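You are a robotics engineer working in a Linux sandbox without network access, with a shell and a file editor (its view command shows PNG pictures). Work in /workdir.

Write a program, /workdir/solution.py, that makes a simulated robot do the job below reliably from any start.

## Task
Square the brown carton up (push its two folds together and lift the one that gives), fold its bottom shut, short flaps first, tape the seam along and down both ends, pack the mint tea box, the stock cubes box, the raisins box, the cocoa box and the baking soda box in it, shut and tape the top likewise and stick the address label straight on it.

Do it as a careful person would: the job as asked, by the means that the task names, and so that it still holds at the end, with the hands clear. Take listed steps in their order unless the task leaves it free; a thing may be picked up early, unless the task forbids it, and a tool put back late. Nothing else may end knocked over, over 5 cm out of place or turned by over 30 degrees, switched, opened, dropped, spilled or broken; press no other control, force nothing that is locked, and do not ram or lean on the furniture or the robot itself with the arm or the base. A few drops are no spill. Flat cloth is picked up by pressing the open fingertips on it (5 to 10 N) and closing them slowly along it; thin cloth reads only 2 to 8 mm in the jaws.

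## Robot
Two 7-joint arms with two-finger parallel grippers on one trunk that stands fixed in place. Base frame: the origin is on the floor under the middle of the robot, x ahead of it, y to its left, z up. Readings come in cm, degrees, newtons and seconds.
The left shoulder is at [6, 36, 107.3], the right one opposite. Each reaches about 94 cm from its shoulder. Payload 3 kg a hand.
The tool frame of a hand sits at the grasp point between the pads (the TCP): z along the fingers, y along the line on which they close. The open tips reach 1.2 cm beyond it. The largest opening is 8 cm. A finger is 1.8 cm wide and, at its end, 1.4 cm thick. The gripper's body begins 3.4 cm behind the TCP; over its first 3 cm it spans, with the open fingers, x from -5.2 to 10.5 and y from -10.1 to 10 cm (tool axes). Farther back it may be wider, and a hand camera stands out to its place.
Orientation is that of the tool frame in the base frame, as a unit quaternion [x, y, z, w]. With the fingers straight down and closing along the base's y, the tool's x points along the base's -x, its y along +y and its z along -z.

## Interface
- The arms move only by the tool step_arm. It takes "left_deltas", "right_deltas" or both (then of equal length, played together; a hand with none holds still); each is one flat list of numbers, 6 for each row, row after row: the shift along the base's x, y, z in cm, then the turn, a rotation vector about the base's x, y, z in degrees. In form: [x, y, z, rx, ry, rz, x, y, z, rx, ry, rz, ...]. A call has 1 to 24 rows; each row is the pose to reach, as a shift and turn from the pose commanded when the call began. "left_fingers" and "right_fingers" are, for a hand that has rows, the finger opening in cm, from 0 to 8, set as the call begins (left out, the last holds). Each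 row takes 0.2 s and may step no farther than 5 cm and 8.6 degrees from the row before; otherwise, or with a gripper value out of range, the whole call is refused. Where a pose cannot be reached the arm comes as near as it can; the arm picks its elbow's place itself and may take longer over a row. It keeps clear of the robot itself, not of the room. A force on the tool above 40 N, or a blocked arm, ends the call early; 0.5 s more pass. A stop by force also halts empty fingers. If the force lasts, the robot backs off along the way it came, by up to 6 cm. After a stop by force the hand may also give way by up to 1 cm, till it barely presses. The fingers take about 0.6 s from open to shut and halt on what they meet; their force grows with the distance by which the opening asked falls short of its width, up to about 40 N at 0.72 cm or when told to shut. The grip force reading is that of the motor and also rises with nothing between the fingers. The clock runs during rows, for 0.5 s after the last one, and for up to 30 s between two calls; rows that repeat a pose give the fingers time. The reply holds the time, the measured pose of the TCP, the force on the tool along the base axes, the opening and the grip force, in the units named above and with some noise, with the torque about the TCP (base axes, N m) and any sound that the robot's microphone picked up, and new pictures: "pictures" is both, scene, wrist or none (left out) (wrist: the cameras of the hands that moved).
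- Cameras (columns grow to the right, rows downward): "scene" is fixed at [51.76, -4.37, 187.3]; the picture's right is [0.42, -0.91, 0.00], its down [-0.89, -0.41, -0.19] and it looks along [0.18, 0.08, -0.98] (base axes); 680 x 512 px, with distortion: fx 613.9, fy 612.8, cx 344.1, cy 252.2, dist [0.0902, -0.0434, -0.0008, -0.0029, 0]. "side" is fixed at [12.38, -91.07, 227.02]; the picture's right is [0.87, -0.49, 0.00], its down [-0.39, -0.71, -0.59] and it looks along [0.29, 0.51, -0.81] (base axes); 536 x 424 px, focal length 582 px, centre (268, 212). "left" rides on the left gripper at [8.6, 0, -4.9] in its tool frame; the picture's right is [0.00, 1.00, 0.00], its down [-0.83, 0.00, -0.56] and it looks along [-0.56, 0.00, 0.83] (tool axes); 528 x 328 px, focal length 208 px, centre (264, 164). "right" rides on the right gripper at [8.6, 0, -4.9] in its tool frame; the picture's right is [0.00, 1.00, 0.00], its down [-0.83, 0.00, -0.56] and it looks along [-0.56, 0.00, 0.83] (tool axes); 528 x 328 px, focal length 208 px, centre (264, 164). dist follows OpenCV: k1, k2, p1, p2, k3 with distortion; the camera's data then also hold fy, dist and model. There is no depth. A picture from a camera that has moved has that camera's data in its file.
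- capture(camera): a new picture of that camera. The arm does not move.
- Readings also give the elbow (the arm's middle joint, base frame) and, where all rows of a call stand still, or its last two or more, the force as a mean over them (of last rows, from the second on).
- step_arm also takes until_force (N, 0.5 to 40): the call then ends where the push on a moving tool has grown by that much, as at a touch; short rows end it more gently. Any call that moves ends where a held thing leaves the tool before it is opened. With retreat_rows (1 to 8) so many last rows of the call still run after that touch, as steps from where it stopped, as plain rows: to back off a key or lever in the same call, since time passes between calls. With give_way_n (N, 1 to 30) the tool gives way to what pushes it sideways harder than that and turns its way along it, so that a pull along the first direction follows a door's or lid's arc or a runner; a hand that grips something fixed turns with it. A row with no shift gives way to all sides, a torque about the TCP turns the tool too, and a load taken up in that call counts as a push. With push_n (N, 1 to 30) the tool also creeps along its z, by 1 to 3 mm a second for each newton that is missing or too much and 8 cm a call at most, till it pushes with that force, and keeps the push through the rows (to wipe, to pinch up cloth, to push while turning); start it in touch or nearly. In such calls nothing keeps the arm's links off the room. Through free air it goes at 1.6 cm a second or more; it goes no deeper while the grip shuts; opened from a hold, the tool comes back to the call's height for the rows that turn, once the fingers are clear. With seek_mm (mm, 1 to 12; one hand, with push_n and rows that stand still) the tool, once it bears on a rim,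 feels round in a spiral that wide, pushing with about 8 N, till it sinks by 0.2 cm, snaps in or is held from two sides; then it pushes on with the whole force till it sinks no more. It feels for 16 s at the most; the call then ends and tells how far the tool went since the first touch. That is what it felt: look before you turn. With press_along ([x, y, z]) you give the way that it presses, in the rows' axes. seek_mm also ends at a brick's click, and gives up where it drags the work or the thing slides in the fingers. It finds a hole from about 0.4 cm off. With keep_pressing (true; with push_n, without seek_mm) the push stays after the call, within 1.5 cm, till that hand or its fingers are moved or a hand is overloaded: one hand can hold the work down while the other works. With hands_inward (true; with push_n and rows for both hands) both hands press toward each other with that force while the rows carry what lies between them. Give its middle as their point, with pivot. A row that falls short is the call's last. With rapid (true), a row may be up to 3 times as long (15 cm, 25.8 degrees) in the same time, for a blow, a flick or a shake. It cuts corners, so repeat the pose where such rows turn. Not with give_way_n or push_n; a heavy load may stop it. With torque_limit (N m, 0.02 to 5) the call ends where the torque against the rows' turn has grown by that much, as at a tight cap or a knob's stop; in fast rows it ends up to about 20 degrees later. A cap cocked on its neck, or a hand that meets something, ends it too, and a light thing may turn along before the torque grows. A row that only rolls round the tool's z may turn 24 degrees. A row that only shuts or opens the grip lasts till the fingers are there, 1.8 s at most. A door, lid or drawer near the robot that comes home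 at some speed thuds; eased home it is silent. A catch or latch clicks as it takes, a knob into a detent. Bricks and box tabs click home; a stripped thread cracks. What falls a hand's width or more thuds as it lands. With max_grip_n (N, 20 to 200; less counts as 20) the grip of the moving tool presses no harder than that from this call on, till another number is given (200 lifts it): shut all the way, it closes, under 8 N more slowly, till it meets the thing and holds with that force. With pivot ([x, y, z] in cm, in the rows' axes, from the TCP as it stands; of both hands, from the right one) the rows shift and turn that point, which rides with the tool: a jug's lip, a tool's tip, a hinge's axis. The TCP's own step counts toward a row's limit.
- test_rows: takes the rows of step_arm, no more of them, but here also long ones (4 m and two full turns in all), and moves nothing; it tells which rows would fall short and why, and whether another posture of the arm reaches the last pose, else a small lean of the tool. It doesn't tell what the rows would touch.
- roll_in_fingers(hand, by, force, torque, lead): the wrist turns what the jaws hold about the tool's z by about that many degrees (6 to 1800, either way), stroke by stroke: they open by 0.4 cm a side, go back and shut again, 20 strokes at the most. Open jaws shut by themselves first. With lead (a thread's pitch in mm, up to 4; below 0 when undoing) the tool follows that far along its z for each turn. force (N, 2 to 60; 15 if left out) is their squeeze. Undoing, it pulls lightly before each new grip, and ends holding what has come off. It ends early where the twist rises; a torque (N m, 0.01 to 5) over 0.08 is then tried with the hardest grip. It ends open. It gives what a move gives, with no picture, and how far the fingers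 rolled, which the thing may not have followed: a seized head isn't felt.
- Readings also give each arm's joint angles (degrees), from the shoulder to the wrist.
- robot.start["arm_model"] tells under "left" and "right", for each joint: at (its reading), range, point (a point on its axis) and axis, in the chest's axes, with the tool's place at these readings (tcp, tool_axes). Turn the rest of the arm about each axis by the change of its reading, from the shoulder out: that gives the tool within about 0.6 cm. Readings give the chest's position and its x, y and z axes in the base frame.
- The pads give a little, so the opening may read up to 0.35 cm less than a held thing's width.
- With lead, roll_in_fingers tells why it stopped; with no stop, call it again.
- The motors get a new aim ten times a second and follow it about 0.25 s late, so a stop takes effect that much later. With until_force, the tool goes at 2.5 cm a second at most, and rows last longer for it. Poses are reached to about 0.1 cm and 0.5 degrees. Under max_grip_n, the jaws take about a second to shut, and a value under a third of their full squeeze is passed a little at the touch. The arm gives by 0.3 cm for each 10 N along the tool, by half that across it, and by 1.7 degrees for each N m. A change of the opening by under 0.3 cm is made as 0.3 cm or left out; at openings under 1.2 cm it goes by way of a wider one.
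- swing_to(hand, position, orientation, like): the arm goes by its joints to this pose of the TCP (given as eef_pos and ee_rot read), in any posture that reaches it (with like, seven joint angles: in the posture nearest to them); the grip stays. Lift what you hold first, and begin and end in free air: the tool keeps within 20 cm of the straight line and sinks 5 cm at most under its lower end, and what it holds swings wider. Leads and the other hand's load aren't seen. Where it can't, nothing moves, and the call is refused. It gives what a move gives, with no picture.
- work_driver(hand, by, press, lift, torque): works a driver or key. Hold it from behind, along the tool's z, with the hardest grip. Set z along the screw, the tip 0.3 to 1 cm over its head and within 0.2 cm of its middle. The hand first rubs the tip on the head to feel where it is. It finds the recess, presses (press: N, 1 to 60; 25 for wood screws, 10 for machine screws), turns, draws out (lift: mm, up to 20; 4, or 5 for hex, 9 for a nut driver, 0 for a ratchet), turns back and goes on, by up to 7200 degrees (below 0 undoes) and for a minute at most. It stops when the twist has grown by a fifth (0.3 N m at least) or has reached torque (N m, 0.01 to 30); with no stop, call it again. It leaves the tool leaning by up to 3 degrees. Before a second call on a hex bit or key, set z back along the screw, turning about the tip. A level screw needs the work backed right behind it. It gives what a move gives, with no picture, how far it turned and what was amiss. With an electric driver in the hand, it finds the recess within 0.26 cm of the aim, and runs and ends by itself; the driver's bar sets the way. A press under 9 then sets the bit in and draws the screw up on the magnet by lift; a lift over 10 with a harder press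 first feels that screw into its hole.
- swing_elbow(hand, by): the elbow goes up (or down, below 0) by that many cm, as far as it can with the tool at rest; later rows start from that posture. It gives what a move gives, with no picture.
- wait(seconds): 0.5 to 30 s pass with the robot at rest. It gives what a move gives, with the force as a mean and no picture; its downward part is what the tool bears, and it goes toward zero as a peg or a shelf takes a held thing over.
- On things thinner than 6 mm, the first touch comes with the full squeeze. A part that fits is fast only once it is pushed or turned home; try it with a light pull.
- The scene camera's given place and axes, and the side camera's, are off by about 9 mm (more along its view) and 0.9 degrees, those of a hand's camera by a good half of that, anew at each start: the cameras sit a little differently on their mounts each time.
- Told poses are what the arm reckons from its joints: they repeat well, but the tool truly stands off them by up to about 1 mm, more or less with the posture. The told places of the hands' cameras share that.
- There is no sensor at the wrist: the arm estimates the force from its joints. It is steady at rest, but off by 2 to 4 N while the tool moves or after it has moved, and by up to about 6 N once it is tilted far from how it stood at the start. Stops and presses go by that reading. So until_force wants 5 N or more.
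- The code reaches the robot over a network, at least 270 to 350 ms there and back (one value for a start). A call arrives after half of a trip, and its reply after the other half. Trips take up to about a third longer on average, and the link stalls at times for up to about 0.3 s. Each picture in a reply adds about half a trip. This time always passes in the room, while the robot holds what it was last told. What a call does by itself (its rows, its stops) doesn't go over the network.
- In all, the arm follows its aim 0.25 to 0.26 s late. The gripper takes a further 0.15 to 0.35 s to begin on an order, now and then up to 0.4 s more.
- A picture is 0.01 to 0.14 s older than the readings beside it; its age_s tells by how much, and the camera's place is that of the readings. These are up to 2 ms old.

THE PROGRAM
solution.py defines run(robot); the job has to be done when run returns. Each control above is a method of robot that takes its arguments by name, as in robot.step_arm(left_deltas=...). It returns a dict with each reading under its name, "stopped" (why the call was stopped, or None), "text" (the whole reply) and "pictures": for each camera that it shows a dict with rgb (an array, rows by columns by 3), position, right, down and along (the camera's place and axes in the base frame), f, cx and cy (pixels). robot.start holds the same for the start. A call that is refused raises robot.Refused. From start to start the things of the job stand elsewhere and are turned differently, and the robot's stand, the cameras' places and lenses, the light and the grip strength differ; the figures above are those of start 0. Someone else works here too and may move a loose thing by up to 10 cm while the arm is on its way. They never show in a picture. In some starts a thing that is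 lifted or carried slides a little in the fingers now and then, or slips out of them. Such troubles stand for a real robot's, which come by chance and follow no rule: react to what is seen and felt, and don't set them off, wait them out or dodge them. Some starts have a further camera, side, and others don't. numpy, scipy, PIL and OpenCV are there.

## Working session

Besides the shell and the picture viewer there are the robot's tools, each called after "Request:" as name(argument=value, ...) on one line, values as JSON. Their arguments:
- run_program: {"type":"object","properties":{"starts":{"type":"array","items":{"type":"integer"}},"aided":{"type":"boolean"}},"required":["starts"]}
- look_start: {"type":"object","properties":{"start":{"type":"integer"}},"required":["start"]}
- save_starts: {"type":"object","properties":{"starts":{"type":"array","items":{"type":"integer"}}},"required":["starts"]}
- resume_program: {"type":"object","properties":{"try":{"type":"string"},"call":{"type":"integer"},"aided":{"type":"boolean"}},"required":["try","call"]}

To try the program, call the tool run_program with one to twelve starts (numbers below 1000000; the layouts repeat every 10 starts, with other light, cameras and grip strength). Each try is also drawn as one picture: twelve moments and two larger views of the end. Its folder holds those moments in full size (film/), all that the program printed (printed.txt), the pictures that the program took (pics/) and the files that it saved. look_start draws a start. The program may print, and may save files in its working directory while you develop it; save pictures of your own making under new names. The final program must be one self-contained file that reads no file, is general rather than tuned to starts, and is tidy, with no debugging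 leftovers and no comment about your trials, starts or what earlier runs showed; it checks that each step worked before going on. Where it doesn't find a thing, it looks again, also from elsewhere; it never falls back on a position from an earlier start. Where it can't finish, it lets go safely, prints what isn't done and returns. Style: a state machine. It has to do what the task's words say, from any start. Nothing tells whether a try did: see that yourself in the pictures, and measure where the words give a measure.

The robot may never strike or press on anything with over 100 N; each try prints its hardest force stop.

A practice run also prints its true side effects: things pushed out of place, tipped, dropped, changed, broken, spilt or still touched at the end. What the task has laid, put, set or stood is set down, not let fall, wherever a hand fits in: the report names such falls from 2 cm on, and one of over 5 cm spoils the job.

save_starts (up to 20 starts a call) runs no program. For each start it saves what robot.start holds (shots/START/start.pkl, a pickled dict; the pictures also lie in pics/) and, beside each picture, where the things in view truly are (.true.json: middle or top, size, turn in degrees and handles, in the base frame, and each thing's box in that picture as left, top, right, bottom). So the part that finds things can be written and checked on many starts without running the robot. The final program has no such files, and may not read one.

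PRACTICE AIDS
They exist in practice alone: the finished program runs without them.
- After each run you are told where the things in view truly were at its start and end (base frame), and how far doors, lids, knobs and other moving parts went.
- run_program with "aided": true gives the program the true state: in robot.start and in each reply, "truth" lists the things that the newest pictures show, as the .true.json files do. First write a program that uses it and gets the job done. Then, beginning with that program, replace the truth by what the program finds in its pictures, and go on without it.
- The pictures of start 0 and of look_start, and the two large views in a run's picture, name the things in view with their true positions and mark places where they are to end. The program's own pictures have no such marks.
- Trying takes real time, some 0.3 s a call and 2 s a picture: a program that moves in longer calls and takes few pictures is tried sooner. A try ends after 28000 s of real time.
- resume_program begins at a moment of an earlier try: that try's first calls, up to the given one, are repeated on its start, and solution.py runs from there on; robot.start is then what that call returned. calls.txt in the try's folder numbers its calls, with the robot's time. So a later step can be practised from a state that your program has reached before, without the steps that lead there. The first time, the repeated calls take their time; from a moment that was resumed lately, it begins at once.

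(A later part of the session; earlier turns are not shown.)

View /workdir/runs/040_start1/film.png

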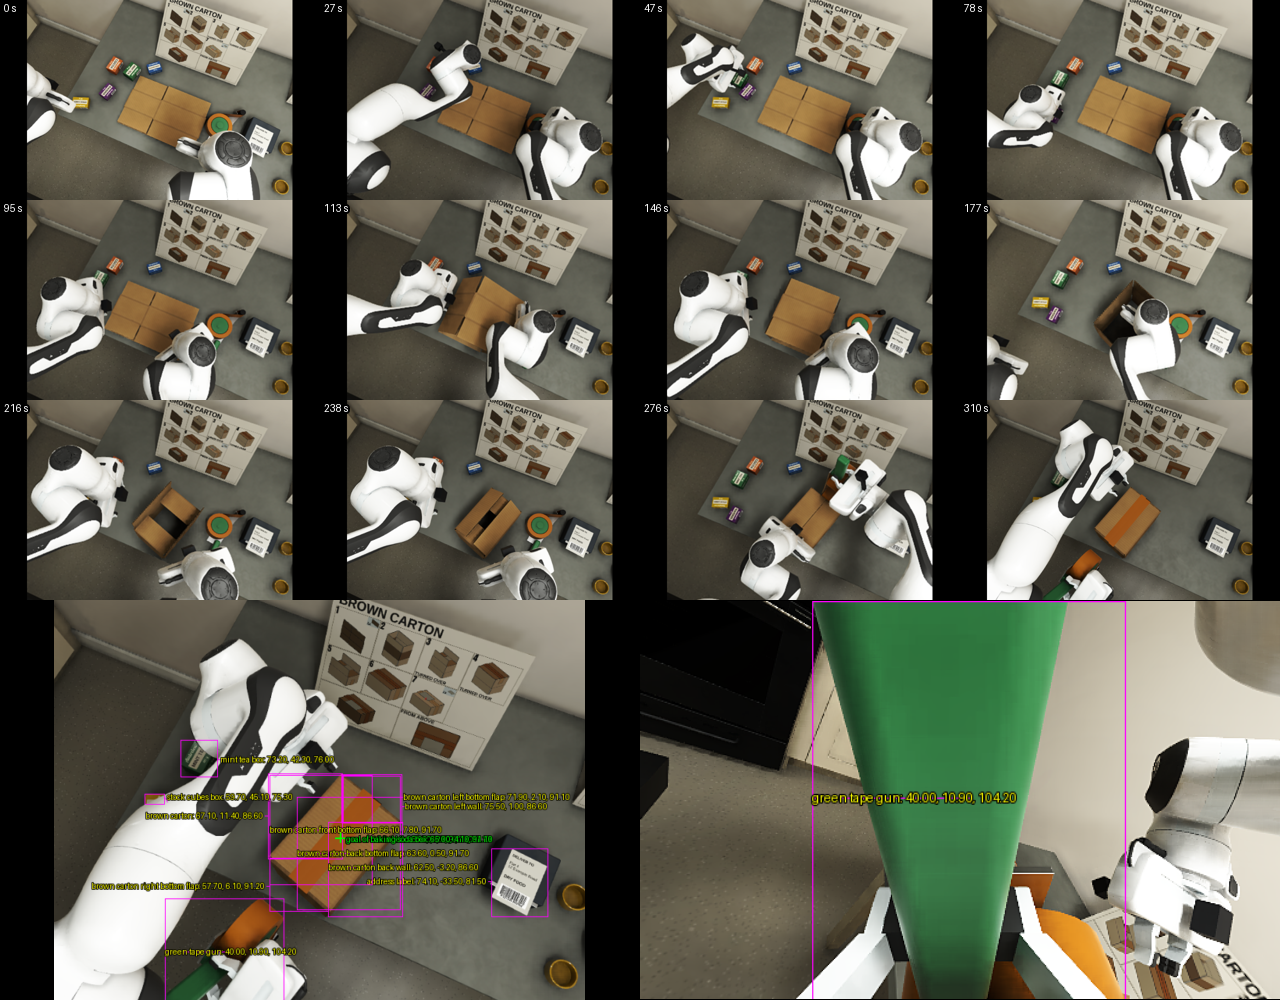

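```bash
cd /workdir; ls; wc -l src/*; cat src/a_head.py src/b_shapes.py
```

```text
__pycache__
dev
pics
runs
shots
solution.py
src
start0
v
   98 src/a_head.py
  138 src/b_shapes.py
  194 src/c_arms.py
  238 src/d_vision.py
  560 src/e_job.py
 1228 total
"""Makes up a carton, packs it, tapes it and labels it with a two-armed robot.

Lengths are in cm, angles in degrees and forces in N; poses are 4 x 4 matrices in the base frame.
The file holds, in this order: geometry, the shapes of the things, the arms, vision, and the job as a state machine.
"""
import itertools
import re

import cv2
import numpy as np
from scipy.optimize import nnls
from scipy.spatial.transform import Rotation

# ---------------------------------------------------------------------------------------------------------- geometry

X, Y, Z = np.eye(3)


def unit(v):
    return np.asarray(v, float) / np.linalg.norm(v)


def turn(axis, degrees):
    return cv2.Rodrigues(unit(axis) * np.radians(degrees))[0]


def rotvec(R):
    return np.degrees(Rotation.from_matrix(R).as_rotvec())


def axes(z, x):
    """The rotation with this z axis and with its x axis as near to x as can be."""
    z = unit(z)
    x = unit(x - np.dot(x, z) * z)
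    return np.column_stack([x, np.cross(z, x), z])


def pose(p=(0, 0, 0), R=np.eye(3)):
    T = np.eye(4)
    T[:3, :3], T[:3, 3] = R, p
    return T


def level(x, y, yaw, z):
    return pose((x, y, z), turn(Z, yaw))


def yaw_of(T):
    return np.degrees(np.arctan2(T[1, 0], T[0, 0]))


def apply(T, points):
    return np.asarray(points, float) @ T[:3, :3].T + T[:3, 3]


def shifted(T, by):
    return pose(T[:3, 3] + by, T[:3, :3])


def gap(A, B):
    """The distance and the angle between two poses."""
    return np.linalg.norm(B[:3, 3] - A[:3, 3]), np.linalg.norm(rotvec(B[:3, :3] @ A[:3, :3].T))


def blend(A, B, share):
    swing = cv2.Rodrigues(np.radians(share * rotvec(B[:3, :3] @ A[:3, :3].T)))[0]
    return pose(A[:3, 3] + share * (B[:3, 3] - A[:3, 3]), swing @ A[:3, :3])


def sin(degrees):
    return np.sin(np.radians(degrees))


def cos(degrees):
    return np.cos(np.radians(degrees))


def wrap(angle, period=360):
    return (angle + period / 2) % period - period / 2


def block(xs, ys, zs):
    return np.array(list(itertools.product(xs, ys, zs)), float)


def distance(a, b):
    """The distance between two convex solids, each given by its corners; 0 where they overlap."""
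    middle, weight = a.mean(axis=0), 300.0
    sums = weight * np.repeat(np.eye(2), [len(a), len(b)], axis=1)
    return nnls(np.vstack([np.vstack([a - middle, middle - b]).T, sums]), [0, 0, 0, weight, weight], maxiter=2000)[1]


def clearance(solids, others):
    return min((distance(a, b) for a in solids for b in others), default=np.inf)


DOWN = axes(-Z, -X)

# ------------------------------------------------------------------------------------------------------------ shapes
# A shape is a list of convex parts, each given by its corners and its tint.

TABLE = 74.0
LONG, WIDE, HIGH, FLAP, CARD = 22.0, 15.0, 10.1, 7.6, 0.35
LONG_HINGE, SHORT_HINGE = HIGH / 2, HIGH / 2 - 0.3
TOP = LONG_HINGE + CARD / 2
BOTTOM_UP, UPRIGHT = TABLE + LONG_HINGE + FLAP, TABLE + TOP
BOXES = {"mint tea": (7.0, 5.5, 4.0), "stock cubes": (7.2, 4.8, 2.6), "raisins": (6.8, 4.6, 3.2),
         "cocoa": (7.0, 5.0, 4.0), "baking soda": (6.6, 4.6, 3.0)}
HUES = {"mint tea": 134, "stock cubes": 49, "raisins": -77, "cocoa": 17, "baking soda": -138,
        "card": 35, "roll": 28, "handle": 139}
GUN_HEIGHT, ROLL, ROLL_RADIUS = 76.9, np.array([13.0, 2.6, 0]), 5.45
ROLLER, ROLLER_RADIUS = np.array([23.5, -3.3, 0]), 1.25
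LABEL_HEIGHT, LABEL_LONG, LABEL_WIDE = 81.5, 11.4, 7.6
LYING = axes(-X, -Y)
TIP, FINGER = 1.25, 1.45


class Thing:
    """Something on the table. Its numbers begin with x, y and yaw; turns are the yaws to try when it is searched for."""
    turns = range(-45, 46, 5)

    def __init__(self, name, numbers, height):
        self.name, self.numbers, self.height = name, np.array(numbers, float), height
        self.spread = np.array([2.0, 2.0, 8.0])

    def pose(self, numbers=None):
        return level(*(self.numbers if numbers is None else numbers)[:3], self.height)

    def shape(self, numbers=None):
        numbers = self.numbers if numbers is None else numbers
        return placed(self.pose(numbers), self.parts(numbers))

    def solids(self, numbers=None):
        return solids_of(self.shape(numbers))


class Carton(Thing):
    """x runs along the seam and z through the tube. After the yaw come the angle at a corner and those of the four
    flaps at the z end: long, short, long, short from -y on. Without a height it lies on a long wall."""

    def __init__(self, numbers, height=None):
        super().__init__("carton", numbers, height)
        self.spread = np.array([3.0, 3.0, 5.0, 0.1, 0.1, 0.1, 0.1, 0.1])

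    def pose(self, numbers=None):
        x, y, yaw, corner = (self.numbers if numbers is None else numbers)[:4]
        if self.height:
            return level(x, y, yaw, self.height)
        return pose((x, y, TABLE + CARD + WIDE / 2 * sin(corner)), turn(Z, yaw) @ LYING)

    def parts(self, numbers):
        side = WIDE * np.array([cos(numbers[3]), sin(numbers[3]), 0])
        corners = np.array([0 * X, LONG * X, LONG * X + side, side]) - (LONG * X + side) / 2
        parts = []
        for k, (length, hinge) in enumerate(2 * [(LONG, LONG_HINGE), (WIDE, SHORT_HINGE)]):
            along = unit(corners[(k + 1) % 4] - corners[k])
            inward = np.cross(Z, along)
            middle = corners[k] + along * length / 2 - inward * CARD / 2
            parts.append(middle + centred(length, CARD, 2 * hinge) @ [along, inward, Z])
            for up, angle in ((Z, numbers[4 + k]), (-Z, 90 if self.height == UPRIGHT else 0)):
                frame = [along, inward * cos(angle) - up * sin(angle), up * cos(angle) + inward * sin(angle)]
                parts.append(middle + up * hinge + (centred(length - 0.6, CARD, FLAP) + Z * FLAP / 2) @ frame)
        return [(part, "card") for part in parts]


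class Box(Thing):
    turns = range(0, 180, 12)

    def __init__(self, name, numbers):
        self.size = np.array(BOXES[name])
        super().__init__(name, numbers, TABLE + self.size[2] / 2)

    def parts(self, _):
        return [(centred(*self.size), self.name)]


class Gun(Thing):
    """The tape gun round the middle of its handle, x toward the roller."""

    def __init__(self, numbers):
        super().__init__("tape gun", numbers, GUN_HEIGHT)

    def parts(self, _=None):
        rim = [ROLL + ROLL_RADIUS * np.array([cos(a), sin(a), 0]) + z * Z for a in range(0, 360, 12) for z in (-2.4, 2.4)]
        return [(np.array(rim), "roll"), (block((-5.9, 6.9), (-0.9, 0.9), (-1.6, 1.5)), "handle")]

    def solids(self, numbers=None):
        head = block((17, 24.8), (-4.6, 2), (-2.9, 2.9))
        return super().solids(numbers) + [apply(self.pose(numbers), head)]


class Label(Thing):
    """The label on its feeder, x along it and away from the end that stands out."""

    def __init__(self, numbers):
        super().__init__("label", numbers, LABEL_HEIGHT)

    def parts(self, _=None):
        return [(block((-LABEL_LONG / 2, LABEL_LONG / 2), (-LABEL_WIDE / 2, LABEL_WIDE / 2), (0,)), "white")]

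    def solids(self, numbers=None):
        return [apply(self.pose(numbers), block((-3.3, 8.5), (-6, 6), (-7.5, 0)))]


def placed(T, shape):
    return [(apply(T, corners), tint) for corners, tint in shape]


def centred(*size):
    return block(*[(-side / 2, side / 2) for side in size])


def hand_solids(opening):
    """The fingers, the body, the block on its back, the camera and the wrist, in the tool frame."""
    fingers = [np.vstack([block((-0.95, 0.95), (s * opening / 2, s * (opening / 2 + FINGER)), (TIP,)),
                          block((-1.1, 1.1), (s * opening / 2, s * (opening / 2 + 2.7)), (-3.4,))]) for s in (-1, 1)]
    body = np.vstack([block((-2.0, 2.0), (-10.2, 10.2), (-3.4,)), block((-3.0, 3.0), (-10.2, 10.2), (-11.0,))])
    return fingers + [body, block((-5.2, -2.6), (-1.7, 1.7), (-4.5, -8.3)),
                      block((7.9, 10.7), (-1.5, 1.5), (-4.8, -8.2)), block((-5, 5), (-5, 5), (-12, -26))]


def solids_of(shape):
    return [corners for corners, _ in shape]


def hand_at(opening, *poses):
    """The room that a hand takes up at a pose, or on a straight way through several."""
    return [np.vstack([apply(T, solid) for T in poses]) for solid in hand_solids(opening)]


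def tip_on(R, point, normal, opening=0.0, finger=0):
    """The pose at which the fingertips, or the one on this side of the tool's y, touch a plane at a point."""
    facing = np.clip(5 * R.T @ normal, -1, 1)
    middle, half = (finger * (opening + FINGER) / 2, FINGER / 2) if finger else (0, opening / 2 + FINGER)
    return pose(point - R @ [-0.95 * facing[0], middle - half * facing[1], TIP], R)
```

```bash
cd /workdir; cat src/c_arms.py src/d_vision.py
```

```text
# -------------------------------------------------------------------------------------------------------------- arms

HANDS = ("left", "right")
SIDES = {"left": 1, "right": -1}
CAMERA = pose([8.6, 0, -4.9], axes([-0.5636, 0, 0.826], Y))
POSTURES = [[0, 15, 0, 110, 0, 35, roll] for roll in (-45, 60, -150)]


class Trouble(Exception):
    """A step did not work out."""


def expect(condition, complaint):
    if not condition:
        raise Trouble(complaint)


def view_pose(target, azimuth, elevation, away):
    """The hand's pose from which its camera looks at the target."""
    out = turn(Z, azimuth) @ turn(Y, -elevation) @ X
    return pose(target + away * out, axes(-out, np.cross(out, Z))) @ np.linalg.inv(CAMERA)


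class Kinematics:
    """One arm's forward and inverse kinematics, from the robot's own description."""

    def __init__(self, model, chest):
        self.zero = np.radians(model["at"])
        self.low, self.high = (np.radians(model["range"]) + np.radians([3, -3])).T
        self.low[3] = np.radians(36)
        self.points = apply(chest, model["point"])
        self.axes = np.array([unit(chest[:3, :3] @ axis) for axis in model["axis"]])
        self.tool = chest @ pose(model["tcp"], axes(model["tool_axes"][2], np.array(model["tool_axes"][0])))

    def chain(self, q):
        R, p = np.eye(3), np.zeros(3)
        points, directions = np.empty((7, 3)), np.empty((7, 3))
        for k in range(7):
            points[k], directions[k] = R @ self.points[k] + p, R @ self.axes[k]
            R = R @ cv2.Rodrigues(self.axes[k] * (q[k] - self.zero[k]))[0]
            p = points[k] - R @ self.points[k]
        return pose(p, R) @ self.tool, points, directions

    def solve(self, T, seed):
        """Joint angles near the seed that reach T, or None."""
        q = np.radians(seed)
        for _ in range(40):
            q = np.clip(q, self.low, self.high)
            now, points, directions = self.chain(q)
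            error = np.r_[(T[:3, 3] - now[:3, 3]) / 30, cv2.Rodrigues(T[:3, :3] @ now[:3, :3].T)[0][:, 0]]
            if np.linalg.norm(error) < 2e-3:
                return np.degrees(q)
            J = np.vstack([np.cross(directions, now[:3, 3] - points).T / 30, directions.T])
            for _ in range(2):
                step = J.T @ np.linalg.solve(J @ J.T + 1e-3 * np.eye(6), error)
                J[:, ((q <= self.low) & (step < 0)) | ((q >= self.high) & (step > 0))] = 0
            q = q + step * min(1, 0.4 / max(np.abs(step).max(), 1e-9))
        return None

    def follow(self, way, q):
        """The joint angles after a way through these poses, or None."""
        for T in way:
            before, q = q, self.solve(T, q)
            if q is None or np.abs(q - before).max() > 70:
                return None
        return q

    def posture(self, T):
        return next((q for q in (self.solve(T, seed) for seed in POSTURES) if q is not None), None)


class Arms:
    """Moves both arms by absolute poses and keeps their last readings."""

    def __init__(self, robot):
        self.robot, self.reply = robot, robot.start
        chest = pose(self.reply["chest position"], np.array(self.reply["chest axes"]).T)
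        self.kinematics = {hand: Kinematics(self.reply["arm_model"][hand], chest) for hand in HANDS}
        self.aim = {hand: self.at(hand) for hand in HANDS}
        self.load = {hand: [] for hand in HANDS}
        self.sounds = []

    def read(self, hand, what):
        return np.array(self.reply[f"{hand}_{what}"], float)

    def at(self, hand):
        return pose(self.read(hand, "eef_pos"), Rotation.from_quat(self.read(hand, "ee_rot")).as_matrix())

    def reaches(self, hand, *poses):
        return all(self.kinematics[hand].posture(T) is not None for T in poses)

    def solids(self, forearms):
        solids = []
        for hand in HANDS:
            solids += hand_at(float(self.read(hand, "opening")), self.at(hand))
            if forearms:
                joint = block((-7, 7), (-7, 7), (-5, 5))
                solids.append(np.vstack([joint + self.read(hand, "elbow"), joint + apply(self.at(hand), -22 * Z)]))
        return solids

    def call(self, control, **arguments):
        """Runs a control and returns why it ended early, if it did."""
        try:
            self.reply = getattr(self.robot, control)(**arguments)
        except self.robot.Refused as refusal:
            return f"refused: {refusal}"
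        self.sounds += re.findall(r"\w+", " ".join(re.findall(r"heard:(.*)", self.reply["text"])))
        return self.reply["stopped"] or ("out of reach" if "out of reach" in self.reply["text"] else None)

    def wait(self, seconds):
        self.call("wait", seconds=seconds)

    def attempt(self, ways, step=4.5, degrees=8.0, hold=0, opening=None, **options):
        """Takes the hands through their poses in step with each other; returns why that ended early, if it did."""
        ways = {hand: [self.aim[hand], *np.reshape(way, (-1, 4, 4))] for hand, way in ways.items()}
        rows = []
        for k in range(max(map(len, ways.values())) - 1):
            legs = {hand: (way[min(k, len(way) - 1)], way[min(k + 1, len(way) - 1)]) for hand, way in ways.items()}
            count = int(np.ceil(max(np.max(np.divide(gap(*leg), (step, degrees))) for leg in legs.values()) - 1e-3))
            rows += [{hand: blend(*leg, (n + 1) / count) for hand, leg in legs.items()} for n in range(count)]
        rows += [{hand: way[-1] for hand, way in ways.items()}] * (hold if rows else max(hold, 1))
        for first in range(0, len(rows), 24):
            part = rows[first:first + 24]
            for hand, aim in ((hand, self.aim[hand]) for hand in ways):
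                options[f"{hand}_deltas"] = [float(number) for row in part for number in (
                    *(row[hand][:3, 3] - aim[:3, 3]), *rotvec(row[hand][:3, :3] @ aim[:3, :3].T))]
                if opening is not None:
                    options[f"{hand}_fingers"] = float(opening[hand] if isinstance(opening, dict) else opening)
            stop = self.call("step_arm", **options)
            self.aim.update({hand: self.at(hand) for hand in ways} if stop else part[-1])
            if stop:
                return stop
        return None

    def move(self, ways, **options):
        stop = self.attempt(ways, **options)
        expect(not stop, f"a move ended early: {stop}")

    def shift(self, hands, by, **options):
        self.move({hand: shifted(self.aim[hand], by) for hand in hands}, **options)

    def grip(self, hand, opening):
        """Sets the fingers and returns the opening at which they end."""
        self.move({hand: self.aim[hand]}, opening=opening, hold=4)
        return float(self.read(hand, "opening"))

    def raised(self, hand, T, floor):
        lowest = apply(T, np.vstack(hand_solids(8) + self.load[hand]))[:, 2].min()
        return shifted(T, Z * max(floor - lowest, 0))

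    def route(self, hand, goal, floor, like):
        """A way to the goal that stays above the floor's height and that the arm can follow, or None."""
        start = self.aim[hand]
        tilt = np.cross(start[:3, 2], goal[:3, 2]) + 1e-9 * X
        lean = np.degrees(np.arctan2(np.linalg.norm(tilt), start[:3, 2] @ goal[:3, 2]))
        roll = rotvec((turn(tilt, lean) @ start[:3, :3]).T @ goal[:3, :3])[2]
        for by in (roll, roll - 360 * np.sign(roll)):
            shares = np.linspace(0, 1, 2 + int(max(np.hypot(by, lean) / 23, gap(start, goal)[0] / 13)))
            way = [self.raised(hand, pose(blend(start, goal, s)[:3, 3], turn(tilt, s * lean) @ start[:3, :3] @ turn(Z, s * by)), floor)
                   for s in shares] + [goal]
            end = self.kinematics[hand].follow(way, self.read(hand, "joint angles"))
            if end is not None and (like is None or np.abs(end - like)[4:].max() < 100):
                return way
        return None

    def travel(self, goals, floor, opening=None, like=None, **options):
        """Takes hands up over the floor's height, across and down to their goals; by their joints where rows won't do."""
        like = {hand: None for hand in goals} | (like or {})
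        for hand in goals:
            if np.max(np.divide(gap(self.aim[hand], self.at(hand)), (0.5, 3))) > 1:
                self.aim[hand] = self.at(hand)
        ways = {hand: self.route(hand, goal, floor, like[hand]) for hand, goal in goals.items()}
        ways = {hand: way for hand, way in ways.items() if way}
        stop = ways and self.attempt(ways, opening=opening, **options)
        expect(not stop or re.search("reach|near", stop), f"a move ended early: {stop}")
        if stop and len(goals) > 1:
            for hand in sorted(goals, key=lambda hand: -SIDES[hand] * goals[hand][1, 3]):
                self.travel({hand: goals[hand]}, floor, opening, like, **options)
            return
        for hand, goal in goals.items():
            if stop or hand not in ways:
                self.attempt({hand: self.raised(hand, self.aim[hand], floor + 5)}, opening=opening, **options)
                self.swing(hand, self.raised(hand, goal, floor + 5), like[hand])
                self.move({hand: goal}, **options)

    def swing(self, hand, goal, like):
        like = self.kinematics[hand].posture(goal) if like is None else like
        expect(like is not None, f"the {hand} arm does not reach that far")
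        stop = self.call("swing_to", hand=hand, position=goal[:3, 3].tolist(), like=[float(angle) for angle in like],
                         orientation=Rotation.from_matrix(goal[:3, :3]).as_quat().tolist())
        self.aim[hand] = self.at(hand) if stop else goal
        expect(not stop, f"a swing ended early: {stop}")

# ------------------------------------------------------------------------------------------------------------ vision

LENS_SPREADS = {"scene": [0.6, 0.6, 1.2, 0.8, 0.8, 0.8, 0.003], "left": [0.03, 0.4, 0.8, 0.6, 0.6, 0.6, 0.001]}
LENS_SPREADS["right"] = LENS_SPREADS["left"]
LIKELY, SURE = 0.4, 0.65


def balanced(rgb):
    """The picture with its colour cast taken out."""
    pixels = rgb[::4, ::4].reshape(-1, 3).astype(np.float32)
    pixels = pixels[(pixels.min(axis=1) > 35) & (pixels.max(axis=1) < 235)]
    casts, grey = np.log(pixels / pixels[:, 1:2]), np.zeros(3)
    for window in (0.3, 0.2, 0.15, 0.1):
        near = casts[np.abs(casts - grey).max(axis=1) < window]
        grey = np.median(near, axis=0) if len(near) > 50 else grey
    return rgb / np.exp(grey - grey.mean()).astype(np.float32)


def sample(image, pixels):
    at = np.asarray(pixels, np.float32).reshape(-1, pixels.shape[-2], 2) - 0.5
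    values = cv2.remap(image, at[..., 0], at[..., 1], cv2.INTER_LINEAR, borderMode=cv2.BORDER_REPLICATE)
    return values.reshape(*pixels.shape[:-1], *image.shape[2:])


class View:
    """A picture and its camera. lens is that camera's error (shift, turn, zoom), shared by all its views."""

    def __init__(self, picture, lens, robot_solids):
        self.rgb = balanced(np.asarray(picture["rgb"]))
        self.lens, self.robot_solids = lens, robot_solids
        self.told = pose(picture["position"], axes(picture["along"], np.array(picture["right"])))
        self.focal = np.array([picture["f"], picture.get("fy", picture["f"])], float)
        self.centre = np.array([picture["cx"], picture["cy"]], float)
        self.dist = np.array(picture.get("dist", np.zeros(5)), float)
        self.size = np.array(self.rgb.shape[1::-1])
        red, green, blue = np.moveaxis(self.rgb, 2, 0)
        self.light = self.rgb.mean(axis=2)
        self.chroma = (red - (green + blue) / 2 + 0.866j * (green - blue)) / (self.light + 20)
        self.tints = {}

    def local(self, points, lens=None):
        lens = self.lens if lens is None else lens
        return ((points - self.told[:3, 3]) @ self.told[:3, :3] - lens[:3]) @ cv2.Rodrigues(np.radians(lens[3:6]))[0]

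    def project(self, points, lens=None):
        p = self.local(np.asarray(points, float), lens)
        x, y = np.moveaxis(p[..., :2] / np.maximum(p[..., 2:], 0.5), -1, 0)
        k1, k2, p1, p2, k3 = self.dist
        r2 = np.minimum(x * x + y * y, 1.0)
        radial = 1 + r2 * (k1 + r2 * (k2 + r2 * k3))
        bent = [x * radial + 2 * p1 * x * y + p2 * (r2 + 2 * x * x), y * radial + 2 * p2 * x * y + p1 * (r2 + 2 * y * y)]
        return np.stack(bent, axis=-1) * self.focal * (1 + (self.lens if lens is None else lens)[6]) + self.centre

    def paint(self, solids):
        mask = np.zeros(self.rgb.shape[:2], np.float32)
        for corners in solids:
            if self.local(corners)[:, 2].max() > 4:
                hull = cv2.convexHull(np.clip(self.project(corners) - 0.5, -4000, 4000).astype(np.float32))
                cv2.fillConvexPoly(mask, np.round(hull * 16).astype(np.int32), 1.0, shift=4)
        return mask

    def open_pixels(self):
        """1 where the robot does not stand in the way."""
        mask = 1 - cv2.dilate(self.paint(self.robot_solids), np.ones((13, 13)))
        mask[:3], mask[-3:], mask[:, :3], mask[:, -3:] = 0, 0, 0, 0
        return mask

    def tint(self, name):
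        """How much each pixel looks like the named thing, from 0 to about 0.6."""
        if name not in self.tints:
            if name == "white":
                score = np.moveaxis(self.rgb, 2, 0).min(axis=0) / 300
            else:
                turned = self.chroma * np.exp(-1j * np.radians(HUES[name]))
                score = np.clip(turned.real - 1.5 * np.abs(turned.imag), 0, 0.6)
            self.tints[name] = score.astype(np.float32)
        return self.tints[name]

    def outline(self, shape, spacing=5.0):
        """Points on the shape's visible outline: two corners and a share between them, the normal and the part."""
        found, first = [np.zeros((0, 6))], 0
        for index, (corners, _) in enumerate(shape):
            if self.local(corners)[:, 2].min() > 1:
                at = self.project(corners)
                hull = cv2.convexHull(at.astype(np.float32), returnPoints=False)[:, 0]
                for a, b in zip(hull, np.roll(hull, -1)):
                    edge = at[b] - at[a]
                    count = min(int(np.hypot(*edge) / spacing + 0.6), 80)
                    if count:
                        row = np.array([first + a, first + b, 0, *unit([edge[1], -edge[0]]), index])
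                        found.append(row + np.outer((np.arange(count) + 0.5) / count, np.eye(6)[2]))
            first += len(corners)
        found = np.vstack(found)
        if not len(found):
            return found
        at = self.project(along_edges(np.vstack(solids_of(shape)), found))
        covered = sample(self.paint(solids_of(shape)), at[:, None] + found[:, None, 3:5] * [[1.5], [3.0]])
        return found[(covered.max(axis=1) < 0.5) & (sample(self.open_pixels(), at) > 0.5)]

    def edges(self, shape, reach):
        """The outline's points, where the picture has its edge within reach pixels of each, and whether it has one."""
        points = self.outline(shape)
        if not len(points):
            return points, np.zeros((0, 2)), np.zeros(0, bool)
        at, normal = self.project(along_edges(np.vstack(solids_of(shape)), points)), points[:, 3:5]
        steps = np.arange(-reach - 2, reach + 2.1, 0.5)
        lines = at[:, None] + steps[:, None] * normal[:, None]
        tints = np.array([tint for _, tint in shape])[points[:, 5].astype(int)]
        profile = np.zeros(lines.shape[:2])
        for name in set(tints):
            rows = tints == name
            beside = normal[rows, None, ::-1] * [1.3, -1.3]
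            profile[rows] = sum(sample(self.tint(name), lines[rows] + k * beside) for k in (-1, 0, 1)) / 3
        sums = np.cumsum(np.pad(profile, ((0, 0), (1, 0))), axis=1)
        inside, outside = (sums[:, 4:-5] - sums[:, :-9]) / 4, (sums[:, 9:] - sums[:, 5:-4]) / 4
        drop = inside - outside
        best = np.argmax(drop * np.exp(-0.5 * (steps[4:-4] / reach) ** 2), axis=1)
        near = np.clip(best[:, None] + np.arange(-3, 4), 0, drop.shape[1] - 1)
        weights = np.take_along_axis(drop, near, axis=1)
        weights = np.maximum(weights - 0.6 * weights.max(axis=1, keepdims=True), 1e-9)
        offset = (steps[4:-4][near] * weights).sum(axis=1) / weights.sum(axis=1)
        rows = np.arange(len(points))
        clear = (drop[rows, best] > 0.1) & (outside[rows, best] < 0.7 * inside[rows, best])
        return points, at + offset[:, None] * normal, clear


def along_edges(corners, points):
    a, b = corners[points[:, 0].astype(int)], corners[points[:, 1].astype(int)]
    return a + points[:, 2:3] * (b - a)


def fit(shape, guess, spread, views, lenses=None, reaches=(14, 14, 9, 9, 6, 4, 3, 3)):
    """Moves shape(numbers) onto its edges in the views, and with it the given lenses.

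    Returns the numbers and the share of the visible outline that lies on an edge.
    """
    count, spread = len(guess), np.concatenate([spread] + [LENS_SPREADS[camera] for camera in lenses or {}])
    lenses = list((lenses or {}).values())
    expected = np.concatenate([guess, *lenses]).astype(float)
    state = expected.copy()
    slots = [next((count + 7 * k for k, lens in enumerate(lenses) if lens is view.lens), None) for view in views]

    def misses(numbers, seen):
        corners = np.vstack(solids_of(shape(numbers[:count])))
        return np.concatenate([
            ((view.project(along_edges(corners, points[clear]), slot and numbers[slot:slot + 7]) - edge[clear])
             * points[clear, 3:5]).sum(axis=1) for view, slot, (points, edge, clear) in zip(views, slots, seen)])

    for reach in reaches:
        seen = [view.edges(shape(state[:count]), reach) for view in views]
        miss = misses(state, seen)
        if len(miss) < 12:
            return np.array(guess, float), 0.0
        slopes = np.column_stack([(misses(state + 1e-3 * step, seen) - miss) / 1e-3 for step in np.diag(spread)])
        step = np.zeros(len(state))
        for scale in np.linspace(reach / 2, reach / 5, 4):
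            weights = 0.3 / (1 + ((miss + slopes @ step) / scale) ** 2) ** 2
            step = -np.linalg.solve(slopes.T @ (slopes * weights[:, None]) + np.eye(len(state)),
                                    slopes.T @ (weights * miss) + (state - expected) / spread)
        state += step * spread
        for k, lens in enumerate(lenses):
            lens[:] = state[count + 7 * k:count + 7 * k + 7]
    middle = np.vstack(solids_of(shape(state[:count]))).mean(axis=0)
    allowed = np.repeat([max(1.5, 0.25 * view.focal[0] / np.linalg.norm(view.local(middle))) for view in views],
                        [clear.sum() for _, _, clear in seen])
    return state[:count], np.sum(np.abs(miss + slopes @ step) < allowed) / sum(len(points) for points, _, _ in seen)


def search(view, shape, guess, radius, turns, keep=3):
    """The likeliest places for shape(x, y, yaw, ...) within radius of the guess, turned from it by one of turns."""
    cell, around = 0.5, np.array(guess[:2])
    corners = np.vstack(solids_of(shape(guess)))
    height = corners[:, 2].mean()
    eye = apply(view.told, view.lens[:3])
    half, shifts = int((np.abs(corners[:, :2] - around).max() * 1.5 + 3) / cell), int(radius / cell)
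    ticks = np.arange(-half - shifts, half + shifts + 1) * cell
    grid = np.stack(np.broadcast_arrays(around[0] + ticks, around[1] + ticks[:, None], height), axis=-1)
    pixels = view.project(grid)
    seen = sample(view.open_pixels(), pixels) * (view.local(grid)[..., 2] > 1)
    maps = {tint: ((sample(view.tint(tint), pixels) - 0.15) * seen).astype(np.float32) for _, tint in shape(guess)}
    scores = []
    for by in turns:
        masks = {tint: np.zeros((2 * half + 1,) * 2, np.float32) for tint in maps}
        for part, tint in shape([*around, guess[2] + by, *guess[3:]]):
            cast = eye + (part - eye) * (eye[2] - height) / np.maximum(eye[2] - part[:, 2:], 3)
            cv2.fillConvexPoly(masks[tint], cv2.convexHull(np.round((cast[:, :2] - around) / cell + half).astype(np.int32)), 1)
        whole = np.max(list(masks.values()), axis=0)
        rings = {tint: cv2.dilate(mask, np.ones((7, 7))) * (1 - whole) for tint, mask in masks.items()}
        scores.append(sum(cv2.matchTemplate(maps[tint], masks[tint] / max(masks[tint].sum(), 1) - rings[tint] / max(rings[tint].sum(), 1),
                                            cv2.TM_CCORR) for tint in maps) / len(maps))
    scores, places = np.array(scores), []
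    for _ in range(keep):
        k, row, column = np.unravel_index(np.argmax(scores), scores.shape)
        if scores[k, row, column] > 0.08:
            places.append((np.array([*(around + (np.array([column, row]) - shifts) * cell), guess[2] + turns[k], *guess[3:]]),
                           scores[k, row, column]))
        scores[:, max(row - 8, 0):row + 9, max(column - 8, 0):column + 9] = 0
    return places


def centre_on_fingers(views):
    """Sets a hand camera's sideways error by the middle between its open fingers' black pads."""
    view, pads = views[0], apply(np.linalg.inv(CAMERA), [0.5, 0, 0.3])
    column, row = view.project(apply(view.told, pads))
    light = np.max([cv2.GaussianBlur(other.light, (0, 0), 1) for other in views], axis=0)
    darkest, middle = light[int(row) - 25:int(row) + 25].min(axis=0), int(column)
    limit = (darkest.min() + np.median(darkest[middle - 50:middle + 50])) / 2
    inner = [middle + 0.5 + side * (50 + np.argmax(darkest[middle + 50 * side::side] < limit)) for side in (-1, 1)]
    if 5.5 < (inner[1] - inner[0]) * pads[2] / view.focal[0] < 9:
        view.lens[0] += (column - np.mean(inner)) * view.local(apply(view.told, pads))[2] / view.focal[0]


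def locate(thing, views, radius, taken):
    """Finds the thing where it was thought to be or else within radius of there, but not in the room that is taken."""
    numbers, support = fit(thing.shape, thing.numbers, thing.spread, views)
    for view in views:
        if support > SURE:
            break
        for place, _ in search(view, thing.shape, thing.numbers, radius, thing.turns):
            if clearance([np.array([[*place[:2], TABLE + 0.5]])], taken) > 1:
                found = fit(thing.shape, place, thing.spread, views)
                numbers, support = max((numbers, support), found, key=lambda fitted: fitted[1])
    if support > LIKELY:
        thing.numbers = numbers
    return support > LIKELY


def front_edge(view, things):
    """The x of the table's front edge: the line across which the colour changes most."""
    xs = np.arange(42, 64, 0.25)
    pixels = view.project(np.stack(np.broadcast_arrays(xs, np.arange(-50, 40.0)[:, None], TABLE), axis=-1))
    bare = view.open_pixels() * (1 - cv2.dilate(view.paint([solid for thing in things for solid in thing.solids()]), np.ones((7, 7))))
    colours, seen = np.log(sample(view.rgb, pixels) + 10), sample(bare, pixels) > 0.5
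    changes, usable = colours[:, 4:] - colours[:, :-4], seen[:, 4:] & seen[:, :-4]
    strength = [np.median(np.linalg.norm(cv2.blur(changes[usable[:, k], k], (1, 5)), axis=1)) if usable[:, k].sum() > 10 else 0
                for k in range(len(xs) - 4)]
    return xs[2 + int(np.argmax(strength))]
```

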